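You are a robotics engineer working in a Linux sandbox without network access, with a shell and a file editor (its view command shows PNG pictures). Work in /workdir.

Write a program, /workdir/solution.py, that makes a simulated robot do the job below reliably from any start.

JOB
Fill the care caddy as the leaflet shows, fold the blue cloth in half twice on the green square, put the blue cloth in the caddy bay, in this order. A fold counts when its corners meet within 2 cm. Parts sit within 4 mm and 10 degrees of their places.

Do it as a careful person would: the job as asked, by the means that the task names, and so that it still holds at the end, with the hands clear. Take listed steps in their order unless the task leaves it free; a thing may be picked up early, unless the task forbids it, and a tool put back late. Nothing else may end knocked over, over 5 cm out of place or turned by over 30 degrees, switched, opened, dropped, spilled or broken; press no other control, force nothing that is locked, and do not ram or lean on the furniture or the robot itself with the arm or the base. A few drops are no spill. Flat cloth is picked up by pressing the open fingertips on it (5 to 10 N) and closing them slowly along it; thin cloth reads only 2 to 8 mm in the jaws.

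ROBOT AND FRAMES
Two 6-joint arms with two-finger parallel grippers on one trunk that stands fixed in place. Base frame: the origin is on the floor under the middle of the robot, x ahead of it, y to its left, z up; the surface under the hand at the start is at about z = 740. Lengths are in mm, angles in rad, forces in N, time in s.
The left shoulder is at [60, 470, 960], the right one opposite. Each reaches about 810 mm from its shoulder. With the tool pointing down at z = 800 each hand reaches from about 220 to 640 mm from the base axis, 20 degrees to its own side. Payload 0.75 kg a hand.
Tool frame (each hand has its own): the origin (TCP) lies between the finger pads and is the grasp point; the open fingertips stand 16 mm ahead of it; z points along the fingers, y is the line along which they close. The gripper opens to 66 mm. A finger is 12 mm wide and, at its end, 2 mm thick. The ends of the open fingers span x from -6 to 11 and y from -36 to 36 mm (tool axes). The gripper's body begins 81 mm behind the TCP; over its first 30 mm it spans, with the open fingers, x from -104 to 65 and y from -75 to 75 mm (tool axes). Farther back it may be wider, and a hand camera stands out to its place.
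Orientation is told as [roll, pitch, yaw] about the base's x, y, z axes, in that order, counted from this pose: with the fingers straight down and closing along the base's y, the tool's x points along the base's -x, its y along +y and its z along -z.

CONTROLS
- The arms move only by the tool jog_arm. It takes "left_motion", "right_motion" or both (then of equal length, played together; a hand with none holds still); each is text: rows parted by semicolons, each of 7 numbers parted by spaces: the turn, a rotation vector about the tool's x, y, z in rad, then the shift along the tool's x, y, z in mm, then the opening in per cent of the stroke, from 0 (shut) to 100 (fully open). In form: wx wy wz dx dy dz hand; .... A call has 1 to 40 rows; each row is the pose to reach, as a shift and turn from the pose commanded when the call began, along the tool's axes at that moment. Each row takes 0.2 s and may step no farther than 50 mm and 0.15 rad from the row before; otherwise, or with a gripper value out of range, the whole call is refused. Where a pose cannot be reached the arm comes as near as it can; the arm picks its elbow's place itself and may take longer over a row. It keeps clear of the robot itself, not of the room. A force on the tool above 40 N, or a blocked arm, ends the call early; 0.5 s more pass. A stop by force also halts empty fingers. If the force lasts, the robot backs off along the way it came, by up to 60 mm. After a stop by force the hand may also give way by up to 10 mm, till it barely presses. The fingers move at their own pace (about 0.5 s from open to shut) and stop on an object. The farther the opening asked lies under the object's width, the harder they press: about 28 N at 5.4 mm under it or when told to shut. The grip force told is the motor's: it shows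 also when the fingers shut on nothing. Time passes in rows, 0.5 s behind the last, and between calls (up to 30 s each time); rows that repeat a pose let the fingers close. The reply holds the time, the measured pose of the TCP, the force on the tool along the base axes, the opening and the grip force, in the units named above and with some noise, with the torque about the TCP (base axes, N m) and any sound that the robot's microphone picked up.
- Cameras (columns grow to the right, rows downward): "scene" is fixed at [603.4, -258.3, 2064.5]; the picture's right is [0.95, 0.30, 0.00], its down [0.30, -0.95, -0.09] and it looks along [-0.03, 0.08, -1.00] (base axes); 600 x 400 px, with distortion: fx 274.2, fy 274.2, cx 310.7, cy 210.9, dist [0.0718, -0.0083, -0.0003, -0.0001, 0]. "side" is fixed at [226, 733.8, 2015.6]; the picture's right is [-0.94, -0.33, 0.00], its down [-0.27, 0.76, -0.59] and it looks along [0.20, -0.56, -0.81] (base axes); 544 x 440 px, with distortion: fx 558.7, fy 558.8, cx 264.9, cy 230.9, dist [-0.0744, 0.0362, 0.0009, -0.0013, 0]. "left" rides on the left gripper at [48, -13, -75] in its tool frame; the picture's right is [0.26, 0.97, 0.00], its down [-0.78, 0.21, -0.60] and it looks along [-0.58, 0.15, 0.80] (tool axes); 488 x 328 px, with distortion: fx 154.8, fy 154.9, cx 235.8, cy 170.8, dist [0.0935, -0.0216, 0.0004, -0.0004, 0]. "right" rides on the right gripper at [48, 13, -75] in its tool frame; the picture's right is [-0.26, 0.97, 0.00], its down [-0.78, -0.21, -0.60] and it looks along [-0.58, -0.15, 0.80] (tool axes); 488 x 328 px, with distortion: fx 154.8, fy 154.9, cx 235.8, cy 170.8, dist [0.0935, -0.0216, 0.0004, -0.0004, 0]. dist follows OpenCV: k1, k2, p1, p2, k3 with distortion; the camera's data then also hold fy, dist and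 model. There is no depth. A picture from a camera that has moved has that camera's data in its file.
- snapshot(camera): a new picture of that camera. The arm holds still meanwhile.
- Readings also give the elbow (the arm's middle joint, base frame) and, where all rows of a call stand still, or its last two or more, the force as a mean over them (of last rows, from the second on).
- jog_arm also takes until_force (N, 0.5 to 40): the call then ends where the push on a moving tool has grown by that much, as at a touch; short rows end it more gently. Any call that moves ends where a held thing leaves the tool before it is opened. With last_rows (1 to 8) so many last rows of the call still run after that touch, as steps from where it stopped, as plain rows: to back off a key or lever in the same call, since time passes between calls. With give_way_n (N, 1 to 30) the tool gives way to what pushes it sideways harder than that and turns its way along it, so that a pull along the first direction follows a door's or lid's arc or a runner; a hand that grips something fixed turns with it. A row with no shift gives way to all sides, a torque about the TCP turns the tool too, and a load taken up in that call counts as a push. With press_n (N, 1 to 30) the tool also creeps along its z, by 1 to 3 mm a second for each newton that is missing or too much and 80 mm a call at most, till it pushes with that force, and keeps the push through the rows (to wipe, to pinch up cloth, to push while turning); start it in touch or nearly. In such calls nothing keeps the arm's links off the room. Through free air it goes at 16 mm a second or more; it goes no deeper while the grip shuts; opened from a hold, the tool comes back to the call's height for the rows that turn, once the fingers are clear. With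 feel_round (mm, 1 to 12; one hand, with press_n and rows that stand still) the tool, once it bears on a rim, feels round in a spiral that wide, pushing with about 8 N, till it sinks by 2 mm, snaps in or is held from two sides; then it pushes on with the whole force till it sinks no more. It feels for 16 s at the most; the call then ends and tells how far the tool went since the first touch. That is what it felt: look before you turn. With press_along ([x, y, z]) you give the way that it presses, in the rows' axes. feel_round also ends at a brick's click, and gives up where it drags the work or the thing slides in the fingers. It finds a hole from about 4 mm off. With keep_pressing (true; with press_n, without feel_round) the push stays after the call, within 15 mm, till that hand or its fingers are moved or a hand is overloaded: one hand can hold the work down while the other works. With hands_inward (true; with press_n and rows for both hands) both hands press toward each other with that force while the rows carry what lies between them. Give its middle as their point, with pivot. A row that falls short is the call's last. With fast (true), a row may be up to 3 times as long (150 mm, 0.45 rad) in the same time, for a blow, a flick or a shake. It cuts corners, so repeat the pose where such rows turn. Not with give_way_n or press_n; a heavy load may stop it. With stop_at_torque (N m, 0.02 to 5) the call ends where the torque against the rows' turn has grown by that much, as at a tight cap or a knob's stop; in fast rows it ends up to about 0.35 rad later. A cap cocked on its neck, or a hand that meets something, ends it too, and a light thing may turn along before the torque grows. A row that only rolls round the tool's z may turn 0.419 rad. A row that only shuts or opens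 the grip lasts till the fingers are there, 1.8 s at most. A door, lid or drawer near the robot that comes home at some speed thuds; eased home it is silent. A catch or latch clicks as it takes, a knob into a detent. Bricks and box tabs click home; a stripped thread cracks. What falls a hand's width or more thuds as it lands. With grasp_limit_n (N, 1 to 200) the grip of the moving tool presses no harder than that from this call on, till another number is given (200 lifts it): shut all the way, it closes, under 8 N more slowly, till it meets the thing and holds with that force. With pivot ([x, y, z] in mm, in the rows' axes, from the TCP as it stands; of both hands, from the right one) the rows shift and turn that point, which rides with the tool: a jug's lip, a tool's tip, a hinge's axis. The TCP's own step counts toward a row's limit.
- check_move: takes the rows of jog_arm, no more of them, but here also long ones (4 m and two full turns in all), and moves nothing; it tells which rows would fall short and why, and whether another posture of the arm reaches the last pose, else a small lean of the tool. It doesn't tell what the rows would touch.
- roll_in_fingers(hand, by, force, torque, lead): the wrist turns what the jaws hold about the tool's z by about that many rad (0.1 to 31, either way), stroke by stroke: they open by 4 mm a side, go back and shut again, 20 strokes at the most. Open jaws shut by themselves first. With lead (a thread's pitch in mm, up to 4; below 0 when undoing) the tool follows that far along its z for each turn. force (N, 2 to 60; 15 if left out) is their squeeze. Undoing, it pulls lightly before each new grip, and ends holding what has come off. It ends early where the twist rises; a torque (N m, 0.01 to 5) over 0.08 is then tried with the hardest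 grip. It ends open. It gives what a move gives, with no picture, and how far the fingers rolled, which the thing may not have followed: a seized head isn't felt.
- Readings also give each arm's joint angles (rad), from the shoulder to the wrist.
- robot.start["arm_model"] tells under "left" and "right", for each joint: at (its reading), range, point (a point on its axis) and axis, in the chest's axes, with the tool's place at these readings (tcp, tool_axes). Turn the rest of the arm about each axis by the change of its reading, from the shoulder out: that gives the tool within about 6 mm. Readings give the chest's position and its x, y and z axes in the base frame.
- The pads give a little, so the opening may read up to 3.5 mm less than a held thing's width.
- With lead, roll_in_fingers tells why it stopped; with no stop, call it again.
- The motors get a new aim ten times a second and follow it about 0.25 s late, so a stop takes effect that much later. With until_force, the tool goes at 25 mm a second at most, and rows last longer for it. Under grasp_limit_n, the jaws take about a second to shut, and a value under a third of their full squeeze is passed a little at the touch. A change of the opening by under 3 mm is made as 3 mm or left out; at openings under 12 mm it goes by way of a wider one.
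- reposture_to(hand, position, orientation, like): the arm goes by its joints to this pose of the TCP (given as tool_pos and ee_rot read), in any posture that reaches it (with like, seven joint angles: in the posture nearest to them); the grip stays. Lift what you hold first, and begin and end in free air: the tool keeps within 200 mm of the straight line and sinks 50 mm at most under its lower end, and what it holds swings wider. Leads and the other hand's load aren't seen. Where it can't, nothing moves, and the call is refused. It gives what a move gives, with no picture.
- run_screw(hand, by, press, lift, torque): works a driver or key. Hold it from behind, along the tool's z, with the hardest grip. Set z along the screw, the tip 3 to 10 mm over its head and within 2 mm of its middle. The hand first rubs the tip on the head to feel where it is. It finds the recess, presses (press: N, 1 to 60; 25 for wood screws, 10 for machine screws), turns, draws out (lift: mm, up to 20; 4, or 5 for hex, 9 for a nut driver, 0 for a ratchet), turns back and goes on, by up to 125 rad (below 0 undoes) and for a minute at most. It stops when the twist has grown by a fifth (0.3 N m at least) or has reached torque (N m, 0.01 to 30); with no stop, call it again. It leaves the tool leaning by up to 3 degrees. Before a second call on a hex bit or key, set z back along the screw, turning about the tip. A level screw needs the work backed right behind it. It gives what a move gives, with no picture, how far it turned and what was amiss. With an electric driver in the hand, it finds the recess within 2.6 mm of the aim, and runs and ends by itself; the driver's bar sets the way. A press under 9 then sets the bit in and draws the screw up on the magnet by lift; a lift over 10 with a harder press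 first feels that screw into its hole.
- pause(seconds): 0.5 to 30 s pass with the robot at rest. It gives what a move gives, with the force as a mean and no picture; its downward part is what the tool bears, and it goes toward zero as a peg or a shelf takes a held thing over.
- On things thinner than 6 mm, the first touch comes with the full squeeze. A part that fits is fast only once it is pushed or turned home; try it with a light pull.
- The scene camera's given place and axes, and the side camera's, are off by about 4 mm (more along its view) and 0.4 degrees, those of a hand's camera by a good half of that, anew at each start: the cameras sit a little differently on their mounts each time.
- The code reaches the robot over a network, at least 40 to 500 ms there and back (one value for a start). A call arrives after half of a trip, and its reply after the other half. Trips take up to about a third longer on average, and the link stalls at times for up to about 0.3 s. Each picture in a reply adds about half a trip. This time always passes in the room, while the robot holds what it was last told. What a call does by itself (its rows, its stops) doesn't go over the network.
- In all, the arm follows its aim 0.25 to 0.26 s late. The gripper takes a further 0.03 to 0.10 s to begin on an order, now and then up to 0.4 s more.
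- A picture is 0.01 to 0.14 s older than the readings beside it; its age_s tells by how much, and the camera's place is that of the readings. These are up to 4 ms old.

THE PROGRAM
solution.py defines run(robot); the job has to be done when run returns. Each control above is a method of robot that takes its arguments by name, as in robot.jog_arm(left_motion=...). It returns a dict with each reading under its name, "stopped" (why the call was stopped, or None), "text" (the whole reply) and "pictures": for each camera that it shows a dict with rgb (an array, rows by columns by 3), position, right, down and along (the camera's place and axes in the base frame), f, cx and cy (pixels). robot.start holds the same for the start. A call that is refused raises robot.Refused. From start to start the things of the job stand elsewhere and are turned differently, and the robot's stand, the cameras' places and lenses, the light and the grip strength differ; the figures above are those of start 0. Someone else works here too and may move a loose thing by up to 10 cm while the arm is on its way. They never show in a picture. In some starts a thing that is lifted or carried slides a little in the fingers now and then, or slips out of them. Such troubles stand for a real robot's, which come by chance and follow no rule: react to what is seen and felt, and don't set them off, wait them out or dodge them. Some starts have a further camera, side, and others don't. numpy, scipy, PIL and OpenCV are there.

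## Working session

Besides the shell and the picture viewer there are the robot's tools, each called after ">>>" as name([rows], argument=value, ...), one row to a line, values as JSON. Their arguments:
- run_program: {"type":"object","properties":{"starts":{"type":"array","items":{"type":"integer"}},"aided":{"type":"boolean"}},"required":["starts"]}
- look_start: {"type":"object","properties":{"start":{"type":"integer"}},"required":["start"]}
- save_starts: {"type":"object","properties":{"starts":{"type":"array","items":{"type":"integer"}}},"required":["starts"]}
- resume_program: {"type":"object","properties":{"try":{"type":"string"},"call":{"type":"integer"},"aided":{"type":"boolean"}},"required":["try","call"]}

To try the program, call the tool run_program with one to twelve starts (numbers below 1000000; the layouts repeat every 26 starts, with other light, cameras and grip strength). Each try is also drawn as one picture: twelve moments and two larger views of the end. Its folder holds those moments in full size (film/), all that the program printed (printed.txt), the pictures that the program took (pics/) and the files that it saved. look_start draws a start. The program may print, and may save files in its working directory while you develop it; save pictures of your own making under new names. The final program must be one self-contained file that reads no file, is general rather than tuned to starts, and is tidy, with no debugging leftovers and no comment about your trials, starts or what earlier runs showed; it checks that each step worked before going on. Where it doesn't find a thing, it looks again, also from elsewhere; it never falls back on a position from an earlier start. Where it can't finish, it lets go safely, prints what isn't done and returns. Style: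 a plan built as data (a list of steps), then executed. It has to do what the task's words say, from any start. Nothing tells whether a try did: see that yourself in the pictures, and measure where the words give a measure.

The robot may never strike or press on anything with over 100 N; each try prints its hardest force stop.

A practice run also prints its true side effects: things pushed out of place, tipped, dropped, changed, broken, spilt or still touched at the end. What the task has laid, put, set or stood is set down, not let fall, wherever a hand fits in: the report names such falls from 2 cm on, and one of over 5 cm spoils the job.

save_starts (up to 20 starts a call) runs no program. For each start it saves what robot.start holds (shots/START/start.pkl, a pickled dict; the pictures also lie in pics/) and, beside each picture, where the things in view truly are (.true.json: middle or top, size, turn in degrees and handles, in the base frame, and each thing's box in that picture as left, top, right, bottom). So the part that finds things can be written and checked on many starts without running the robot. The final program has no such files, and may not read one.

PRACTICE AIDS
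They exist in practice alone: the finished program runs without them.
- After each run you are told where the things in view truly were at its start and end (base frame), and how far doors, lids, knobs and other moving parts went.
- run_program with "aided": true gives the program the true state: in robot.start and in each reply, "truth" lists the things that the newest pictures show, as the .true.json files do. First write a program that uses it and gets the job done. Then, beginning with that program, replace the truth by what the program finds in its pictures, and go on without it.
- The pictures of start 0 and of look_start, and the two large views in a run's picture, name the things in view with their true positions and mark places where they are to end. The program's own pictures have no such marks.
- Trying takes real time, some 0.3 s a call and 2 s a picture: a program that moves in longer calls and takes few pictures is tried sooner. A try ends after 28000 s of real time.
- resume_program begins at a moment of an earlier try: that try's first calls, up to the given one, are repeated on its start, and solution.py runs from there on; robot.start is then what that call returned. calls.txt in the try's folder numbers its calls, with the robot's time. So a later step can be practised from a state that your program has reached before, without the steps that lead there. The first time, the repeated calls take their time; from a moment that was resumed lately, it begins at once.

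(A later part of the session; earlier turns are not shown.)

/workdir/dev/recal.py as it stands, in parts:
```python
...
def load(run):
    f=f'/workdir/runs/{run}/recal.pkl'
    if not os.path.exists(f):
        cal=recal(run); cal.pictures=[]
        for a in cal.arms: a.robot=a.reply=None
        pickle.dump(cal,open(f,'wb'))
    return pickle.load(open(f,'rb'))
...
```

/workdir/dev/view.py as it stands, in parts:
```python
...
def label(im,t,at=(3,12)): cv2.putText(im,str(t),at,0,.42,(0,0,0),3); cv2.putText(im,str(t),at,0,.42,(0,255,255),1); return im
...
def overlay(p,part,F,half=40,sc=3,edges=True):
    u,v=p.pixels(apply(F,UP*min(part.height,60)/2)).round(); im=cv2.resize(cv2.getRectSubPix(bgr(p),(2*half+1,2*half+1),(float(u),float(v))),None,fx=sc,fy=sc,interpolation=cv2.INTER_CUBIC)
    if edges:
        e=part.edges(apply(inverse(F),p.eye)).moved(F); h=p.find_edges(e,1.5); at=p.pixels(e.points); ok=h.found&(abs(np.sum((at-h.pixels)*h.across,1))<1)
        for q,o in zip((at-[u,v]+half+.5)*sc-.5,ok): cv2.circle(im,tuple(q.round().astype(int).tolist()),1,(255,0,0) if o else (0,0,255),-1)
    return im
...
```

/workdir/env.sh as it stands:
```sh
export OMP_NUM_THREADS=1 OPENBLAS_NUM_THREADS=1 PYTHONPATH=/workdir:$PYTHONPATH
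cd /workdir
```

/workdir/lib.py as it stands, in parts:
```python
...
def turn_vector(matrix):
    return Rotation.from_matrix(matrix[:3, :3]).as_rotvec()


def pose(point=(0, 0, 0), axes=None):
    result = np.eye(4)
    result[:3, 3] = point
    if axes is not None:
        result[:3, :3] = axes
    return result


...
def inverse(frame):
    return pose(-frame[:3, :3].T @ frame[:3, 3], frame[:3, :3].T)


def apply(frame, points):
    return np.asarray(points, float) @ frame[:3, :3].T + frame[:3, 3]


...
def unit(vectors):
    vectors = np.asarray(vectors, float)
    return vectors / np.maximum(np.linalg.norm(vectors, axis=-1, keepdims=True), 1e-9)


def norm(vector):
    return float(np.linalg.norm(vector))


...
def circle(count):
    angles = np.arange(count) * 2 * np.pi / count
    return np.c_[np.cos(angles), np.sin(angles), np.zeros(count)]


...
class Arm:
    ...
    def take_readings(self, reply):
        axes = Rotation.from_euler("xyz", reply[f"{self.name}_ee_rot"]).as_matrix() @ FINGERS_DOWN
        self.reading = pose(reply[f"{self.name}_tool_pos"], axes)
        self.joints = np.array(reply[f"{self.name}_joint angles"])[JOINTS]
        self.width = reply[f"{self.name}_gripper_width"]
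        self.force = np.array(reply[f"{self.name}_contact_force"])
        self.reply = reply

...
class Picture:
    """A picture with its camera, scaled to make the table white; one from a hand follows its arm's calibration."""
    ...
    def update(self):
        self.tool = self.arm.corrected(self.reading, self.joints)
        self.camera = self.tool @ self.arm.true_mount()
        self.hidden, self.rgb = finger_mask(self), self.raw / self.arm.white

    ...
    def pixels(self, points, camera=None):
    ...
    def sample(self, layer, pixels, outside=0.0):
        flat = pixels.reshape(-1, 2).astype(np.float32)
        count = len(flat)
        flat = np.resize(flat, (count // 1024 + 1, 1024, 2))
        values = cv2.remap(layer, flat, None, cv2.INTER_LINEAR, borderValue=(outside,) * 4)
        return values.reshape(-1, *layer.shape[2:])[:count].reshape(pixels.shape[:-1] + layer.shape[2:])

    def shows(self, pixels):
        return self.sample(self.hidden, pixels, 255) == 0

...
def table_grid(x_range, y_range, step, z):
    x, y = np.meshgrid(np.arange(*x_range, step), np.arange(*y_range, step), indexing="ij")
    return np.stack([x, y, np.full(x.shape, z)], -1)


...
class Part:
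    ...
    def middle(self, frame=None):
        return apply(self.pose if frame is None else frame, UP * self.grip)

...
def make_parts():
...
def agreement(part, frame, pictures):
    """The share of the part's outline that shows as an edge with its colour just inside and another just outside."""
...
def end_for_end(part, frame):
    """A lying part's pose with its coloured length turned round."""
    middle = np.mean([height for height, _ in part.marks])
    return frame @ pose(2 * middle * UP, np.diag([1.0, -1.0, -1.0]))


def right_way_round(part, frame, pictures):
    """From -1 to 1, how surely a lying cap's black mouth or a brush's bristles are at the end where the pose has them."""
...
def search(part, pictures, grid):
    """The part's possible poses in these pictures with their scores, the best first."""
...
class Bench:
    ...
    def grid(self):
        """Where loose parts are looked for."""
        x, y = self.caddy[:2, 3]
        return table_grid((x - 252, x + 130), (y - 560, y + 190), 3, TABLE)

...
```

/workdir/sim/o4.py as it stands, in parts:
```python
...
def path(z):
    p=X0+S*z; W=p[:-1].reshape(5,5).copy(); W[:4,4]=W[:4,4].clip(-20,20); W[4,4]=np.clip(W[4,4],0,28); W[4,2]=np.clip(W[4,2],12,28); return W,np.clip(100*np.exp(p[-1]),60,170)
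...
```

>>> run_program(starts=[24,5], aided=true)

```text
start 24: the program ran to its end; ended at 491 s after 291 calls; force stops 0; side effects: none; picture: runs/040_start24/film.png
truly, at the start (base frame, mm): grease tub middle [373.0, 199.0, 764.0], turned 75.0 degrees; oil bottle middle [365.0, 24.0, 785.0], turned -178.0 degrees; red nozzle brush middle [331.0, -69.0, 793.0], turned -57.0 degrees; yellow nozzle brush middle [345.0, -159.0, 793.0], turned -97.0 degrees; purple nozzle brush middle [284.0, -88.0, 793.0], turned -58.0 degrees; grease tub lid middle [318.0, 100.0, 746.0], turned 104.0 degrees; oil bottle cap middle [329.0, -208.0, 749.0], turned 140.0 degrees; blue cloth middle [506.0, -219.0, 741.0], its own corners [[357.0, -76.0, 741.0], [363.0, -357.0, 741.0], [646.0, -356.0, 741.0], [641.0, -76.0, 743.0]], 100% lying open; green square top [577.0, -565.0, 740.0], turned 90.0 degrees; caddy bay top [512.0, 50.0, 744.0], turned 90.0 degrees; care caddy middle [512.0, 105.0, 750.0], turned -90.0 degrees; caddy leaflet middle [747.0, 32.0, 873.0], turned -91.0 degrees
truly, at the end (base frame, mm): grease tub middle [567.0, 215.0, 768.0], turned 54.0 degrees; oil bottle middle [478.0, 217.0, 789.0], turned -165.0 degrees; red nozzle brush middle [583.0, 160.0, 797.0], turned 15.0 degrees; yellow nozzle brush middle [523.0, 160.0, 797.0], turned -87.0 degrees; purple nozzle brush middle [471.0, 154.0, 813.0], turned 25.0 degrees; grease tub lid middle [567.0, 215.0, 791.0], turned 110.0 degrees; oil bottle cap middle [546.0, 118.0, 753.0], turned -178.0 degrees; blue cloth middle [506.0, -219.0, 741.0], its own corners [[357.0, -76.0, 741.0], [363.0, -357.0, 741.0], [646.0, -356.0, 741.0], [641.0, -76.0, 743.0]], 100% lying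 open; green square top [577.0, -565.0, 740.0], turned 90.0 degrees; caddy bay top [522.0, 43.0, 744.0], turned 90.0 degrees; care caddy middle [523.0, 98.0, 750.0], turned -90.0 degrees; caddy leaflet middle [747.0, 32.0, 873.0], turned -91.0 degrees
truly, parts that move: white spares box right front ear turns from 90 (shut) to 0 (open) degrees: -0 at the start, -0 to -0 on the way, -0 at the end
 pressed 10 [ 8.9 -4.6 21.6] [ 0.4 -1.7 14.9] None
      TRUE [10.  -4.8] foot [834.0, 859.0] tilt 179
   pressed 18 [ 9.4 -4.7 21.3] [-3.2  4.5 20.6] None
      TRUE [11.  -4.8] foot [834.0, 859.0] tilt 179
   pressed 26 [10.9 -5.  10.9] [-3.   5.6 22.9] None
      TRUE [12.  -5.8] foot [824.0, 852.0] tilt 172
   refit cap 0.09
      TRUE [ 68.  -97.8] foot [741.0, 765.0] tilt 88
== checkpoint 198 cap
red left cost 49 [580.2 163.9 744. ]
   refit red 0.85
   refit red 0.97
   before closing [ 0.4 -0.4  2.8]
   width 18.7
   refit red 0.73
   in hand [-0.2  0.2 -2.6] [ 0.1  0.1 -0. ]
   caddy 0.43 [ 1.1 -0.2 -0.1] [ 0.1  0.1 -0.5]
   settled True [-0.4 -0.2 31.8]
      TRUE [0.  0.8] foot [774.0, 881.0] tilt 1
   lowered [ 0.6 -0.7  2. ] [-4.3  2.9  4.1]
      TRUE [0.  1.8] foot [744.0, 851.0] tilt 1
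   refit red 0.49
   seen [ 1.7 -1.9 -0.1] 0.20627686031899028
      TRUE [1.  0.8] foot [744.0, 851.0] tilt 0
== checkpoint 220 red
yellow right cost 47 [310.5  14.4 740. ]
   refit yellow 0.79
   refit yellow 0.95
   before closing [0.9 0.7 0.4]
   width 18.7
   refit yellow 1.00
   in hand [2.  0.2 0.7] [-0.2  1.   0. ]
   settled True [ 0.6 -1.  11. ]
      TRUE [-212.  -147.2] foot [753.0, 860.0] tilt 0
   lowered [ 0.3 -1.8 -2.6] [-1.5 -3.8  5.2]
      TRUE [-212.  -148.2] foot [740.0, 847.0] tilt 0
   refit yellow 0.92
   seen [ 0.1 -0.  -3.8] 0.633795828668034
      TRUE [-212.  -148.2] foot [740.0, 847.0] tilt 0
yellow left cost 27 [521.8 163.8 744. ]
   refit yellow 0.88
   refit yellow 0.95
   before closing [ 0.9 -1.1  2. ]
   width 18.7
   refit yellow 0.58
   in hand [-0.3  0.2 -3.2] [ 0.2 -0.9 -0. ]
   caddy 0.49 [ 1.4 -1.1 -0.4] [-0.2  0.  -0.3]
   settled True [ 0.1 -0.4 30.4]
      TRUE [0.  0.8] foot [772.0, 880.0] tilt 1
   lowered [ 5.8 -4.5 16.7] [ 0.1  1.4 19.6]
      TRUE [ 1.  -0.2] foot [759.0, 867.0] tilt 2
   refit yellow 0.29
      TRUE [0.  0.8] foot [744.0, 851.0] tilt 0
== checkpoint 265 yellow
purple left cost 41 [463.5 163.5 744. ]
   refit purple 0.91
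   refit purple 0.96
   before closing [-0.7 -0.8  3.6]
   width 18.7
   refit purple 0.56
   in hand [ 0.5  0.2 -2.4] [ 0.2 -0.5 -0. ]
   caddy 0.36 [ 3.3 -2.3 -0.1] [-0.1 -0.   0.1]
   settled True [-0.1  0.5 32.3]
      TRUE [0.  2.8] foot [774.0, 881.0] tilt 1
   lowered [ 9.7 -7.6 17.9] [-5.2  5.7 21.7]
      TRUE [ 9.  -5.2] foot [760.0, 867.0] tilt 1
   refit purple 0.35
      TRUE [ 8.  -5.2] foot [760.0, 867.0] tilt 0
== checkpoint 291 purple
calls 291 wall 338 cpu 27

start 5: the program ran to its end; ended at 167 s after 60 calls; force stops 0; side effects: none; picture: runs/040_start5/film.png
truly, at the start (base frame, mm): grease tub middle [310.0, 216.0, 764.0], turned 100.0 degrees; oil bottle middle [394.0, -87.0, 785.0], turned 147.0 degrees; red nozzle brush middle [308.0, -87.0, 793.0], turned -75.0 degrees; yellow nozzle brush middle [391.0, -194.0, 793.0], turned -64.0 degrees; purple nozzle brush middle [361.0, 33.0, 793.0], turned -57.0 degrees; grease tub lid middle [294.0, 75.0, 746.0], turned 90.0 degrees; oil bottle cap middle [338.0, -228.0, 749.0], turned 133.0 degrees; blue cloth middle [576.0, -182.0, 741.0], its own corners [[425.0, -46.0, 751.0], [438.0, -324.0, 741.0], [720.0, -314.0, 741.0], [704.0, -33.0, 743.0]], 100% lying open; green square top [577.0, -565.0, 740.0], turned 90.0 degrees; caddy bay top [512.0, 50.0, 744.0], turned 90.0 degrees; care caddy middle [512.0, 105.0, 750.0], turned -90.0 degrees
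truly, at the end (base frame, mm): grease tub middle [296.0, 156.0, 764.0], turned 99.0 degrees; oil bottle middle [394.0, -87.0, 785.0], turned 147.0 degrees; red nozzle brush middle [308.0, -87.0, 793.0], turned -75.0 degrees; yellow nozzle brush middle [391.0, -194.0, 793.0], turned -64.0 degrees; purple nozzle brush middle [361.0, 33.0, 793.0], turned -57.0 degrees; grease tub lid middle [294.0, 75.0, 746.0], turned 90.0 degrees; oil bottle cap middle [338.0, -228.0, 749.0], turned 133.0 degrees; blue cloth middle [576.0, -182.0, 741.0], its own corners [[425.0, -46.0, 751.0], [438.0, -324.0, 741.0], [720.0, -314.0, 741.0], [704.0, -33.0, 743.0]], 100% lying open; green square top [577.0, -565.0, 740.0], turned 90.0 degrees; caddy bay top [512.0, 50.0, 744.0], turned 90.0 degrees; care caddy middle [512.0, 105.0, 750.0], turned -90.0 degrees
truly, parts that move: white spares box right front ear turns from 90 (shut) to 0 (open) degrees: -0 at the start, -0 to -0 on the way, -0 at the end
calibrated on 17 pictures; 89% of the left camera's edges fit, 68% of the right camera's edges fit
== checkpoint 38 calibrated
tub 1.7 lid 1.2 bot 1.4 cap 2.8 red 1.9 yel 2.7 pur 1.2
== checkpoint 55 surveyed
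tub left cost 31 [554.2 226.2 744. ]
   refit tub 0.00
Traceback (most recent call last):
  File "/workdir/dev/wrap.py", line 25, in g
    try: f(r)
         ~^^^
  File "solution.py", line 14, in run
    put(b,m,pick(b,m))
            ~~~~^^^^^
  File "/workdir/lib.py", line 1306, in pick
    raise Trouble(f"the {part.name} is not where it was")
lib.Trouble: the tub is not where it was
calls 60 wall 110 cpu 16
```

```bash
cd /workdir; head -90 runs/040_start24/printed.txt
```

```text
calibrated on 17 pictures; 90% of the left camera's edges fit, 73% of the right camera's edges fit
== checkpoint 38 calibrated
tub 4.0 lid 0.8 bot 3.0 cap 1.2 red 1.6 yel 1.7 pur 0.6
== checkpoint 59 surveyed
tub left cost 32 [560.9 223.2 744. ]
   refit tub 0.67
   refit tub 0.70
   before closing [ 1.5 -1.6  3. ]
   width 42.4
   refit tub 0.82
   in hand [-0.7  0.2 -1. ] [ 0.2 -0.3 -0. ]
   caddy 0.50 [-0.2 -0.2 -0.4] [ 0. -0. -0.]
   settled False [-0.7 -1.1 25.2]
      TRUE [-1.   0.2] foot [767.0, 815.0] tilt 0
   lowered [ 0.7 -0.8  2. ] [-0.8  0.2  6.6]
      TRUE [1.  0.2] foot [744.0, 792.0] tilt 1
   refit tub 0.68
   seen [ 0.9 -0.8  1.8] 0.17561620982688664
      TRUE [ 1.  -0.8] foot [744.0, 791.0] tilt 0
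== checkpoint 88 tub
lid left cost 27 [561.7 222.2 782.5]
   refit lid 0.87
   refit lid 0.86
   before closing [-1.5  2.3 -0.4]
   width 46.4
   refit lid 1.00
   in hand [ 0.3  0.3 -0.6] [0.1 0.4 0. ]
   caddy 0.51 [ 0.4 -0.1 -0.6] [-0.  -0.   0.2]
   settled False [ 0.4  0.4 21.5]
      TRUE [0.  0.2] foot [804.0, 817.0] tilt 0
   lowered [ 1.9 -0.4  2.7] [ 0.8 -0.1  5.9]
      TRUE [ 2.  -0.8] foot [784.0, 800.0] tilt 2
   [111] None ['heard: snap']
   pressed 10 [ 2.9 -0.9  0.6] [ 2.4 -1.5 12.1] None
      TRUE [ 2.  -0.8] foot [784.0, 797.0] tilt 0
   pressed 18 [ 5.4 -2.2 -1.4] [-4.9  2.9 19.6] None
      TRUE [ 3.  -0.8] foot [784.0, 797.0] tilt 0
   pressed 26 [  8.4  -3.6 -17.6] [ 3.  -1.6 26.5] None
      TRUE [ 2.  -1.8] foot [784.0, 797.0] tilt 0
   refit lid 0.89
   seen [ 0.9 -0.9  1.2] 0.17182520436308243
      TRUE [0.  0.2] foot [784.0, 797.0] tilt 0
== checkpoint 121 lid
bottle left cost 22 [470.5 223.1 744. ]
   refit bottle 0.55
   refit bottle 0.72
   before closing [0.2 1.  2. ]
   width 30.4
   refit bottle 0.76
   in hand [-0.4  0.3 -2.3] [ 0.  -0.4  0. ]
   caddy 0.62 [ 2.2 -0.9  0.4] [ 0.1 -0.1 -0.3]
   settled False [-0.5 -0.5 31.2]
      TRUE [0.  0.2] foot [773.0, 863.0] tilt 1
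   lowered [ 6.5 -4.4 17.5] [-3.   2.9 23.3]
      TRUE [ 1.  -0.8] foot [759.0, 850.0] tilt 2
   refit bottle 0.61
   seen [ 3.1 -1.9  1.9] 0.5257344505504007
      TRUE [0.  1.2] foot [744.0, 834.0] tilt 0
== checkpoint 147 bottle
cap right cost 83 [298.6  66.7 749. ]
   refit cap 0.87
   refit cap 0.83
   before closing [-1.  -0.7  0.2]
   width 16.8
   refit cap 0.74
   in hand [ 0.1  0.  -0.6] [-0.  -0.1 -0.1]
   settled True [ 0.8 -1.3  6.6]
      TRUE [-169.  -143.8] foot [745.0, 764.0] tilt 88
   lowered [ 0.9 -0.5  1. ] [-0.1 -1.5  4.5]
      TRUE [-169.  -142.8] foot [740.0, 759.0] tilt 88
   refit cap 0.89
   seen [-0.9  3.5  0.3] 90.00145216629922
      TRUE [-171.  -139.8] foot [737.0, 761.0] tilt 88
cap left cost 66 [476.2 219.9 814.3]
   refit cap 0.95
   refit cap 0.72
   before closing [ 0.7 -0.9  0.3]
   width 16.0
   refit cap 0.74
   in hand [-0.2  0.  -0.8] [0.  0.6 0. ]
   caddy 0.62 [ 2.5 -1.7  0.2] [ 0.  -0.   0.3]
   settled True [-0.1 -0.1 32.6]
      TRUE [2.  0.2] foot [845.0, 871.0] tilt 179
   lowered [ 9.8 -5.1 21.7] [-6.8  7.1 23.7]
      TRUE [11.  -4.8] foot [834.0, 860.0] tilt 179
   pressed 10 [ 8.9 -4.6 21.6] [ 0.4 -1.7 14.9] None
      TRUE [10.  -4.8] foot [834.0, 859.0] tilt 179
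   pressed 18 [ 9.4 -4.7 21.3] [-3.2  4.5 20.6] None
      TRUE [11.  -4.8] foot [834.0, 859.0] tilt 179
   pressed 26 [10.9 -5.  10.9] [-3.   5.6 22.9] None
```

View /workdir/runs/040_start24/shots.png

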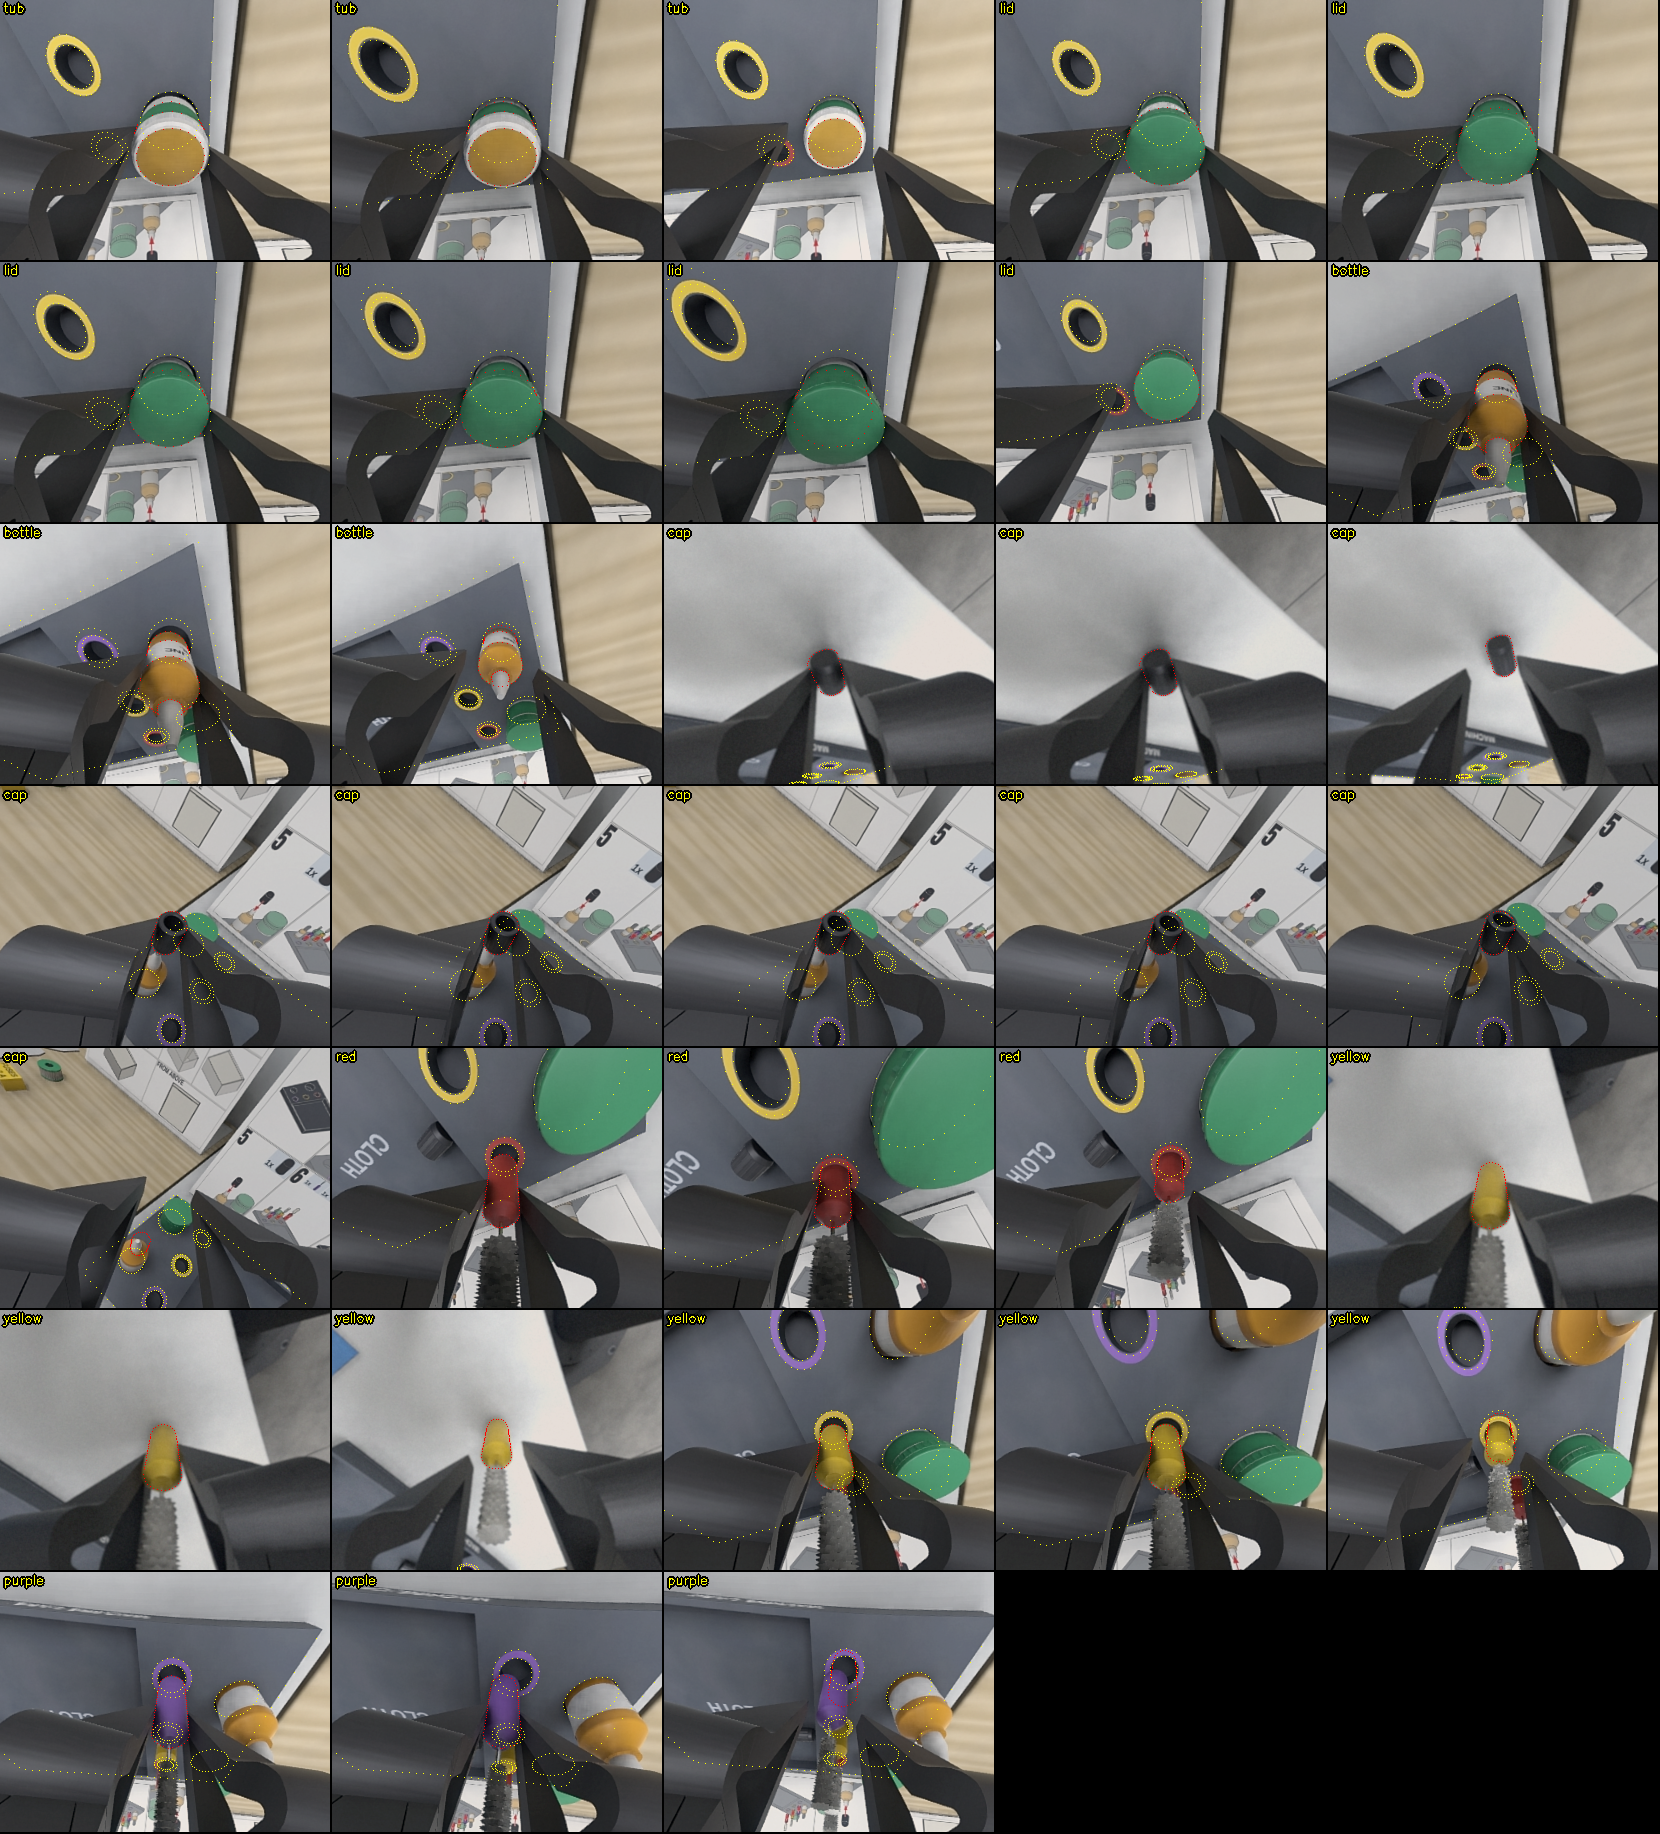

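```bash
cd /workdir; . ./env.sh; cat dev/view.py dev/recal.py | head -80; sed -n 1,400p runs/040_start24/calls.txt | cut -c1-90 | sed -n 36,62p; ls runs/040_start24 runs/040_start24/pics | head -40
```

```text
from lib import *
def bgr(p,gain=200,gam=.8): return (p.rgb[...,::-1].clip(0,9)**gam*gain).clip(0,255).astype(np.uint8).copy()
def grid(ims,cols,out='/workdir/v/a.png',sc=1):
    ims=[cv2.resize(i,None,fx=sc,fy=sc,interpolation=cv2.INTER_AREA if sc<1 else cv2.INTER_CUBIC) for i in ims]
    H=max(i.shape[0] for i in ims);W=max(i.shape[1] for i in ims)
    ims=[cv2.copyMakeBorder(i,0,H-i.shape[0]+2,0,W-i.shape[1]+2,0) for i in ims]
    while len(ims)%cols: ims.append(ims[0]*0)
    cv2.imwrite(out,np.vstack([np.hstack(ims[i:i+cols]) for i in range(0,len(ims),cols)]))
def label(im,t,at=(3,12)): cv2.putText(im,str(t),at,0,.42,(0,0,0),3); cv2.putText(im,str(t),at,0,.42,(0,255,255),1); return im
def top(p,xr,yr,res=1.5,z=TABLE,gain=200):
    """view from above: x up, y to the left"""
    x,y=np.meshgrid(np.arange(xr[1],xr[0],-res),np.arange(yr[1],yr[0],-res),indexing='ij')
    uv=p.pixels(np.stack([x,y,x*0+z],-1)); im=p.sample(p.rgb,uv)*(0.3+0.7*p.shows(uv))[...,None]
    return (im[...,::-1].clip(0,9)**.8*gain).clip(0,255).astype(np.uint8).copy()
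def top_px(P,xr,yr,res=1.5): return (int(round((yr[1]-P[1])/res)),int(round((xr[1]-P[0])/res)))
def overlay(p,part,F,half=40,sc=3,edges=True):
    u,v=p.pixels(apply(F,UP*min(part.height,60)/2)).round(); im=cv2.resize(cv2.getRectSubPix(bgr(p),(2*half+1,2*half+1),(float(u),float(v))),None,fx=sc,fy=sc,interpolation=cv2.INTER_CUBIC)
    if edges:
        e=part.edges(apply(inverse(F),p.eye)).moved(F); h=p.find_edges(e,1.5); at=p.pixels(e.points); ok=h.found&(abs(np.sum((at-h.pixels)*h.across,1))<1)
        for q,o in zip((at-[u,v]+half+.5)*sc-.5,ok): cv2.circle(im,tuple(q.round().astype(int).tolist()),1,(255,0,0) if o else (0,0,255),-1)
    return im
def from_truth(cal,truth,p): return apply(cal.caddy@inverse(flat_pose(*truth['care caddy']['centre'][:2],0,DECK)),p)
from dev.view import *
import pickle,sys,time,os
np.set_printoptions(linewidth=200,suppress=True,precision=1)
def recal(run,quiet=False):
    st,log=pickle.load(open(f'/workdir/runs/{run}/log.pkl','rb'))
    class Rb: start=st
    A={n:Arm(Rb,n) for n in('left','right')}
    pics=[Picture(d,A.get(n)) for n,d in st['pictures'].items()]
    sc,f=max(map(find_caddy,pics),key=lambda r:r[0]); cal=Calibration(tuple(A.values()),f[0],find_square(pics)); P=[]; truth={t['name']:t for t in st.get('truth',[])}
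    for name,kw,r in log:
        if name=='snapshot':
            c=kw['camera']
            if c in A: P.append(Picture(r['pictures'][c],A[c]))
            if len(P)<=21: truth.update({t['name']:t for t in r.get('truth',[])})
        else:
            for a in A.values(): a.take_readings(r)
    for a in A.values():
        ps=[p for p in P[:17] if p.arm is a]; find_mount(a,ps)
        for p in ps: cal.add(p)
    cal.balance(); t=time.time(); sh=cal.refine(); cal.rings=[]
    for p in P: p.update()
    quiet or print(run,[round(float(v),2) for v in sh.values()],'%.1fs'%(time.time()-t),*[f"{np.degrees(a.errors[:6])} {a.errors[6:12]} {a.mount[:3,3]-a.told_mount[:3,3]}" for a in A.values()])
    cal.later=P[17:]; cal.truth=truth; cal.off=(cal.caddy[:3,3]-truth['care caddy']['centre'])*[1,1,0] if truth else None
    return cal
def load(run):
    f=f'/workdir/runs/{run}/recal.pkl'
    if not os.path.exists(f):
        cal=recal(run); cal.pictures=[]
        for a in cal.arms: a.robot=a.reply=None
        pickle.dump(cal,open(f,'wb'))
    return pickle.load(open(f,'rb'))
if __name__=='__main__':
    for r in sys.argv[1:]: load(r)
36 107.6 s jog_arm
37 107.8 s snapshot
38 114.5 s jog_arm
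39 122.9 s jog_arm
40 123.0 s snapshot
41 125.0 s jog_arm
42 125.2 s snapshot
43 128.8 s jog_arm
44 132.3 s jog_arm
45 132.4 s snapshot
46 134.6 s jog_arm
47 134.8 s snapshot
48 136.8 s jog_arm
49 136.9 s snapshot
50 145.6 s jog_arm
51 149.2 s jog_arm
52 149.3 s snapshot
53 151.0 s jog_arm
54 155.8 s jog_arm
55 155.9 s snapshot
56 157.6 s jog_arm
57 164.1 s jog_arm
58 168.5 s jog_arm
59 168.7 s snapshot
60 171.1 s jog_arm
61 174.2 s jog_arm
62 176.1 s jog_arm
runs/040_start24:
calls.txt
ck_0038.pkl
ck_0059.pkl
ck_0088.pkl
ck_0121.pkl
ck_0147.pkl
ck_0198.pkl
ck_0220.pkl
ck_0265.pkl
ck_0291.pkl
film
film.png
log.pkl
pics
printed.txt
shots.png
solution.py

runs/040_start24/pics:
000_left.json
000_left.png
000_right.json
000_right.png
000_scene.json
000_scene.png
000_side.json
000_side.png
004_left.json
004_left.png
006_left.json
006_left.png
009_left.json
009_left.png
012_left.json
012_left.png
014_left.json
014_left.png
017_left.json
017_left.png
```

```bash
cd /workdir; . ./env.sh; cat > dev/logpics.py <<'E'
from dev.view import *
import pickle,glob,copy
np.set_printoptions(linewidth=200,suppress=True,precision=1)
def ck(run,n=None):
    fs=sorted(glob.glob(f'/workdir/runs/{run}/ck_*.pkl')); f=fs[0] if n is None else f'/workdir/runs/{run}/ck_{n:04d}.pkl'
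    return pickle.load(open(f,'rb'))[1]
def pics(run,bench=None,base=0):
    """{call number: picture} with .truth"""
    b=bench or ck(run); st,log=pickle.load(open(f'/workdir/runs/{run}/log.pkl','rb')); out={}; truth={t['name']:t for t in st.get('truth',[])}
    A={a.name:a for a in b.arms}
    for k,(name,kw,r) in enumerate(log):
        if name=='snapshot':
            truth=dict(truth); truth.update({t['name']:t for t in r.get('truth',[])})
            p=Picture(r['pictures'][kw['camera']],A.get(kw['camera'])); p.truth=truth; out[base+k+1]=p
        else:
            for a in A.values(): a.take_readings(r)
    return out
E
cat > t.py <<'E'
from dev.logpics import *
b=ck('040_start24',59); P=pics('040_start24',ck('040_start24',59)); cap=b.parts['cap']
ims=[]
for n,p in P.items():
    if 38<n<=59 or 147<n<165:
        u=p.pixels(cap.middle())
        if p.shows(u[None])[0]:
            print(n,right_way_round(cap,cap.pose,[p]),unit(cap.pose[:3,3]-p.eye)@cap.pose[:3,2],norm(cap.middle()-p.eye))
            im=overlay(p,cap,cap.pose,half=20,sc=6,edges=False); 
            c=p.pixels(apply(cap.pose,UP*12.5)).round(); q=(p.pixels(cap.pose[:3,3])-c+20.5)*6; cv2.circle(im,tuple(q.astype(int).tolist()),2,(0,0,255),-1)
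            ims.append(label(im,n))
grid(ims,6)
E
python t.py
```

```text
40 0.0 0.1616181949095565 319.25396450318476
42 0.0 0.08263089661372562 326.8637024589068
52 0.0 0.3592519711321944 236.89542663296064
55 0.6986111900502434 -0.6835909290900356 278.61004870057565
59 0.0 0.17370815358854474 251.9720253634174
152 0.0 0.3555597479905589 145.88538577432203
154 -0.343985256493205 0.5146617521644017 102.97578927796516
```

View /workdir/v/a.png

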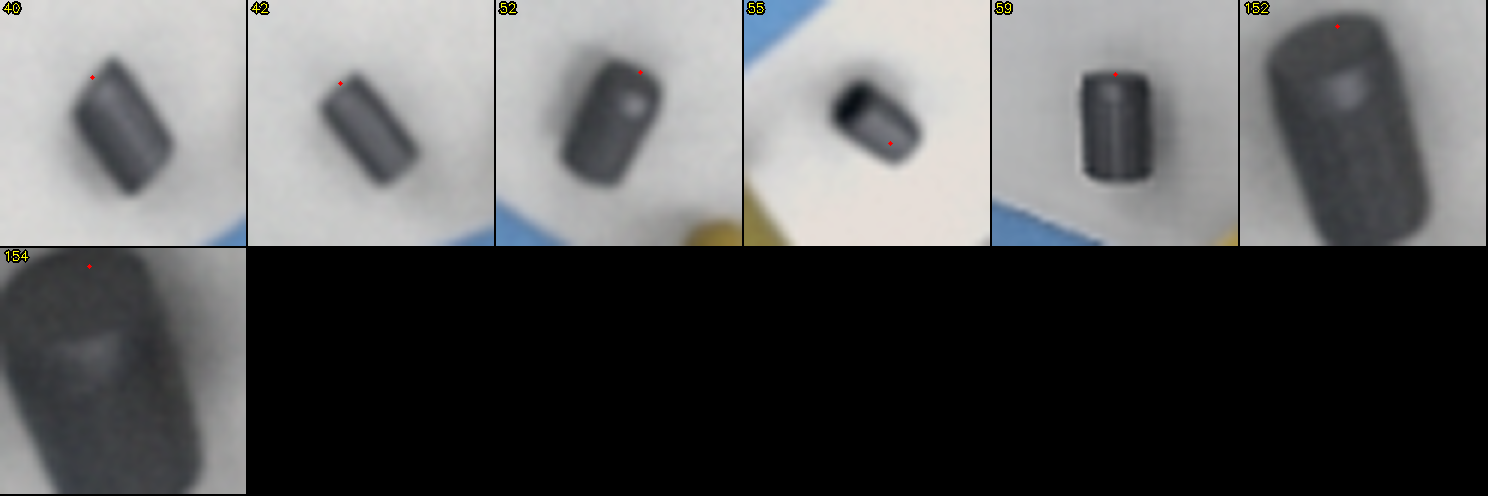

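```bash
cd /workdir; . ./env.sh; cat dev/t_parts.py; cat > t.py <<'E'
from dev.logpics import *
from dev.recal import load
import glob,os
parts=make_parts(); cap=parts['cap']; ims=[]
def stat(p,way):
    disc=np.vstack([r*circle(8) for r in (2,4.5)]+[[[0,0,0]]]); body=np.array([[0,0,z] for z in range(8,21,2)],float)
    # the darkest small patch near the end
    vals=[np.mean(p.sample(p.rgb,p.pixels(apply(way,c+1.5*circle(4))))) for c in disc]
    return min(vals), np.median(p.sample(p.rgb,p.pixels(apply(way,np.vstack([body+4*d for d in circle(4)])))).mean(1))
def add(tag,F,ps):
    for p in ps:
        for way in (F,end_for_end(cap,F)):
            f=unit(way[:3,3]-p.eye)@way[:3,2]
            if f>0.35 and p.shows(p.pixels(apply(way,9*circle(6)))).all():
                a,b=stat(p,way); d=norm(way[:3,3]-p.eye); h=int(20*200/d)+3
                im=cv2.resize(overlay(p,cap,way,half=h,sc=6,edges=False),(150,150))
                ims.append((a/b,label(label(im,'%.2f %.2f r%.2f'%(a,b,a/b)),'%s f%.2f d%d'%(tag,f,d),(3,144))))
for r in sorted(glob.glob('runs/039*')):
    cal=load(os.path.basename(r)); c=cal.caddy[:2,3]
    g=table_grid((c[0]-252,c[0]+130),(c[1]-560,c[1]+190),3,TABLE)
    res=search(cap,cal.later,g)
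    if res and res[0][0]>0.68 and res[0][1][2,2]<.5: add(r[14:],res[0][1],cal.later)
b=ck('040_start24',59); P=pics('040_start24',ck('040_start24',59)); add('24',b.parts['cap'].pose,[p for n,p in P.items() if 38<n<=59 or 147<n<155])
b=ck('040_start5',55); P=pics('040_start5',ck('040_start5',55)); add('5',b.parts['cap'].pose,[p for n,p in P.items() if 38<n<=55])
grid([i for _,i in sorted(ims,key=lambda t:t[0])],10)
E
python t.py
```

```text
from dev.recal import *
import glob
NAMES={'tub':'grease tub','lid':'grease tub lid','bottle':'oil bottle','cap':'oil bottle cap','red':'red nozzle brush','yellow':'yellow nozzle brush','purple':'purple nozzle brush'}
def centre(part,F): return apply(F,UP*part.height/2)
if __name__=='__main__':
  for run in sorted(os.path.basename(r) for a in sys.argv[1:] for r in glob.glob(f'runs/{a}')):
    cal=load(run); c=cal.caddy[:3,3]; grid_=table_grid((c[0]-270,c[0]+120),(c[1]-520,c[1]+180),3,TABLE); out=[]; more=[]; t0=time.time()
    for n,part in make_parts().items():
        res=search(part,cal.later[:5],grid_); t=cal.truth.get(NAMES[n]); true=from_truth(cal,cal.truth,t['centre']) if t else np.zeros(3)
        ok=[(s,F) for s,F in res if norm(centre(part,F)-true)<8]; bad=[s for s,F in res if norm(centre(part,F)-true)>=8]
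        out.append('%s %s/%.2f'%(n[:3],'%.2f(%.1f)'%(ok[0][0],norm((centre(part,ok[0][1])-true)[:2])) if ok else '---',max(bad,default=0)))
        if n=='cap' or (ok and bad and max(bad)>ok[0][0]-.15): more+=[f'   {n}: '+' '.join('%.2f%s%s%s'%(s,(centre(part,F)-c)[:2].round(),'U' if F[2,2]>.5 else 'L%.1f'%right_way_round(part,F,cal.later[:5]),'*'*(norm(centre(part,F)-true)<8)) for s,F in res[:3])]
    print(run,' '.join(out),'%.1fs'%(time.time()-t0),*more,sep='\n' if 0 else ' ')
```

View /workdir/v/a.png

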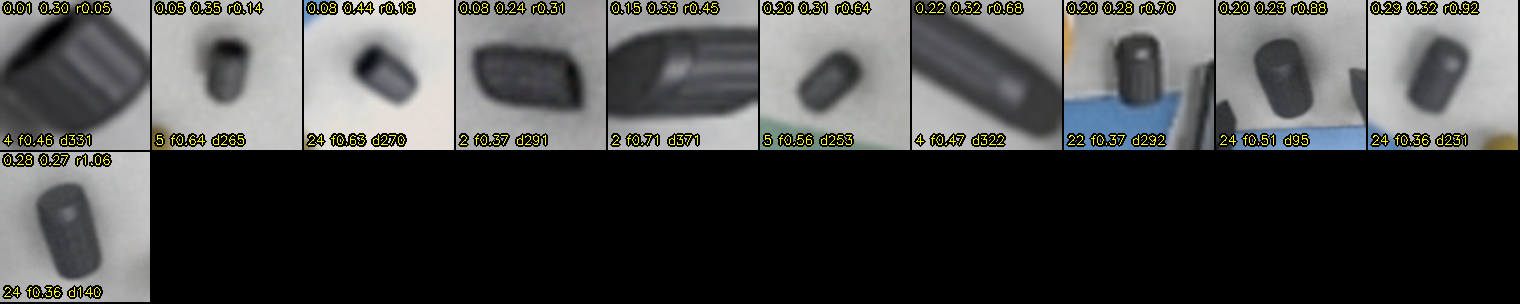

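```bash
cd /workdir; . ./env.sh; cat > t.py <<'E'
from dev.logpics import *
from dev.filllib import NAMES
b=ck('040_start24',59); P=pics('040_start24',ck('040_start24',59)); ims=[]
off=b.caddy[:3,3]-[512,105,760]; print(off)
for n,p in P.items():
    for name in ('bottle','red','purple'):
        part=b.parts[name]; t=p.truth[NAMES[name]]
        foot=np.r_[t['centre'][:2],t['foot_top_z'][0]]+off
        if n>59 and norm(foot-p.eye)<175 and t['tilt']<3 and p.shows(p.pixels(foot+20*UP)[None])[0] and abs(apply(inverse(p.tool),foot)[1])<8:
            F=pose(foot); G,_=fit(part.edges,F,[p],(3,3,4,1,1,0),(5,3,2,1.5)); G2,_=fit(part.edges,F,[p],(3,3,.01,1,1,0),(5,3,2,1.5))
            print(n,name,'w %.0f'%p.width,'free',G[:3,3]-foot,'%.2f'%agreement(part,G,[p]),'fixed z',G2[:3,3]-foot,'%.2f'%agreement(part,G2,[p]),np.degrees(turn_vector(G2)),'sight %.0f'%np.degrees(np.arccos(unit(p.eye-foot)[2])))
            ims.append(label(overlay(p,part,G2,half=45,sc=4),n))
grid(ims[:15],5)
E
python t.py
```

```text
[3.3 0.6 0. ]
126 bottle w 59 free [-1.3  1.1  1. ] 0.72 fixed z [-1.1  1.   0. ] 0.70 [0.4 0.2 0. ] sight 19
134 bottle w 30 free [ 0.4 -0.1  3.5] 0.78 fixed z [ 1.  -0.2  0. ] 0.59 [0.  0.9 0. ] sight 21
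141 bottle w 30 free [-0.  -0.4  2.6] 0.76 fixed z [ 0.4 -0.5  0. ] 0.62 [0.2 0.3 0. ] sight 21
143 bottle w 30 free [ 1.9 -0.3  2.4] 0.73 fixed z [ 2.4 -0.4  0. ] 0.60 [-0.6 -0.7  0. ] sight 22
146 bottle w 46 free [ 0.  -0.2  2.3] 0.61 fixed z [ 0.7 -0.3  0. ] 0.61 [0.6 0.2 0. ] sight 18
147 bottle w 46 free [-0.1 -0.5  2.4] 0.62 fixed z [ 0.4 -0.7  0. ] 0.62 [0.4 0.4 0. ] sight 18
204 red w 48 free [-1.4  1.4 -0.4] 1.00 fixed z [-1.4  1.6 -0. ] 0.97 [-0.1 -0.2  0. ] sight 27
211 red w 19 free [-1.3 -1.2  1.9] 0.73 fixed z [-0.5 -1.6  0. ] 0.75 [0.5 1.5 0. ] sight 28
214 red w 19 free [-0.6 -0.6  1.8] 0.76 fixed z [ 0.1 -1.   0. ] 0.76 [0.5 1.3 0. ] sight 28
216 red w 19 free [ 2.5 -2.3 -0.5] 0.53 fixed z [ 2.2 -2.2 -0. ] 0.55 [-0.3 -0.1  0. ] sight 28
219 red w 34 free [ 0.2 -1.3 -0.2] 0.49 fixed z [ 0.1 -1.2 -0. ] 0.49 [ 0.1 -0.1  0. ] sight 24
220 red w 34 free [ 0.3 -1.3 -0.4] 0.50 fixed z [ 0.1 -1.3 -0. ] 0.48 [ 0.  -0.2  0. ] sight 24
271 purple w 48 free [-0.7  1.1 -0.9] 0.96 fixed z [-0.7  1.4 -0. ] 0.98 [-0.1 -0.2  0. ] sight 27
282 purple w 19 free [-0.2  0.   1.9] 0.53 fixed z [0.6 0.1 0. ] 0.52 [-0.1  0.6  0. ] sight 27
285 purple w 19 free [-0.2 -0.9  2.2] 0.63 fixed z [ 0.8 -0.9  0. ] 0.68 [-0.5  1.5  0. ] sight 28
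287 purple w 19 free [-1.1  0.3  2.7] 0.74 fixed z [0.  0.2 0. ] 0.61 [-0.   0.8  0. ] sight 29
290 purple w 34 free [0.5 0.2 1. ] 0.88 fixed z [0.9 0.2 0. ] 0.89 [0.2 0.4 0. ] sight 26
291 purple w 34 free [0.5 0.1 0.9] 0.89 fixed z [0.9 0.1 0. ] 0.89 [0.1 0.2 0. ] sight 26
```

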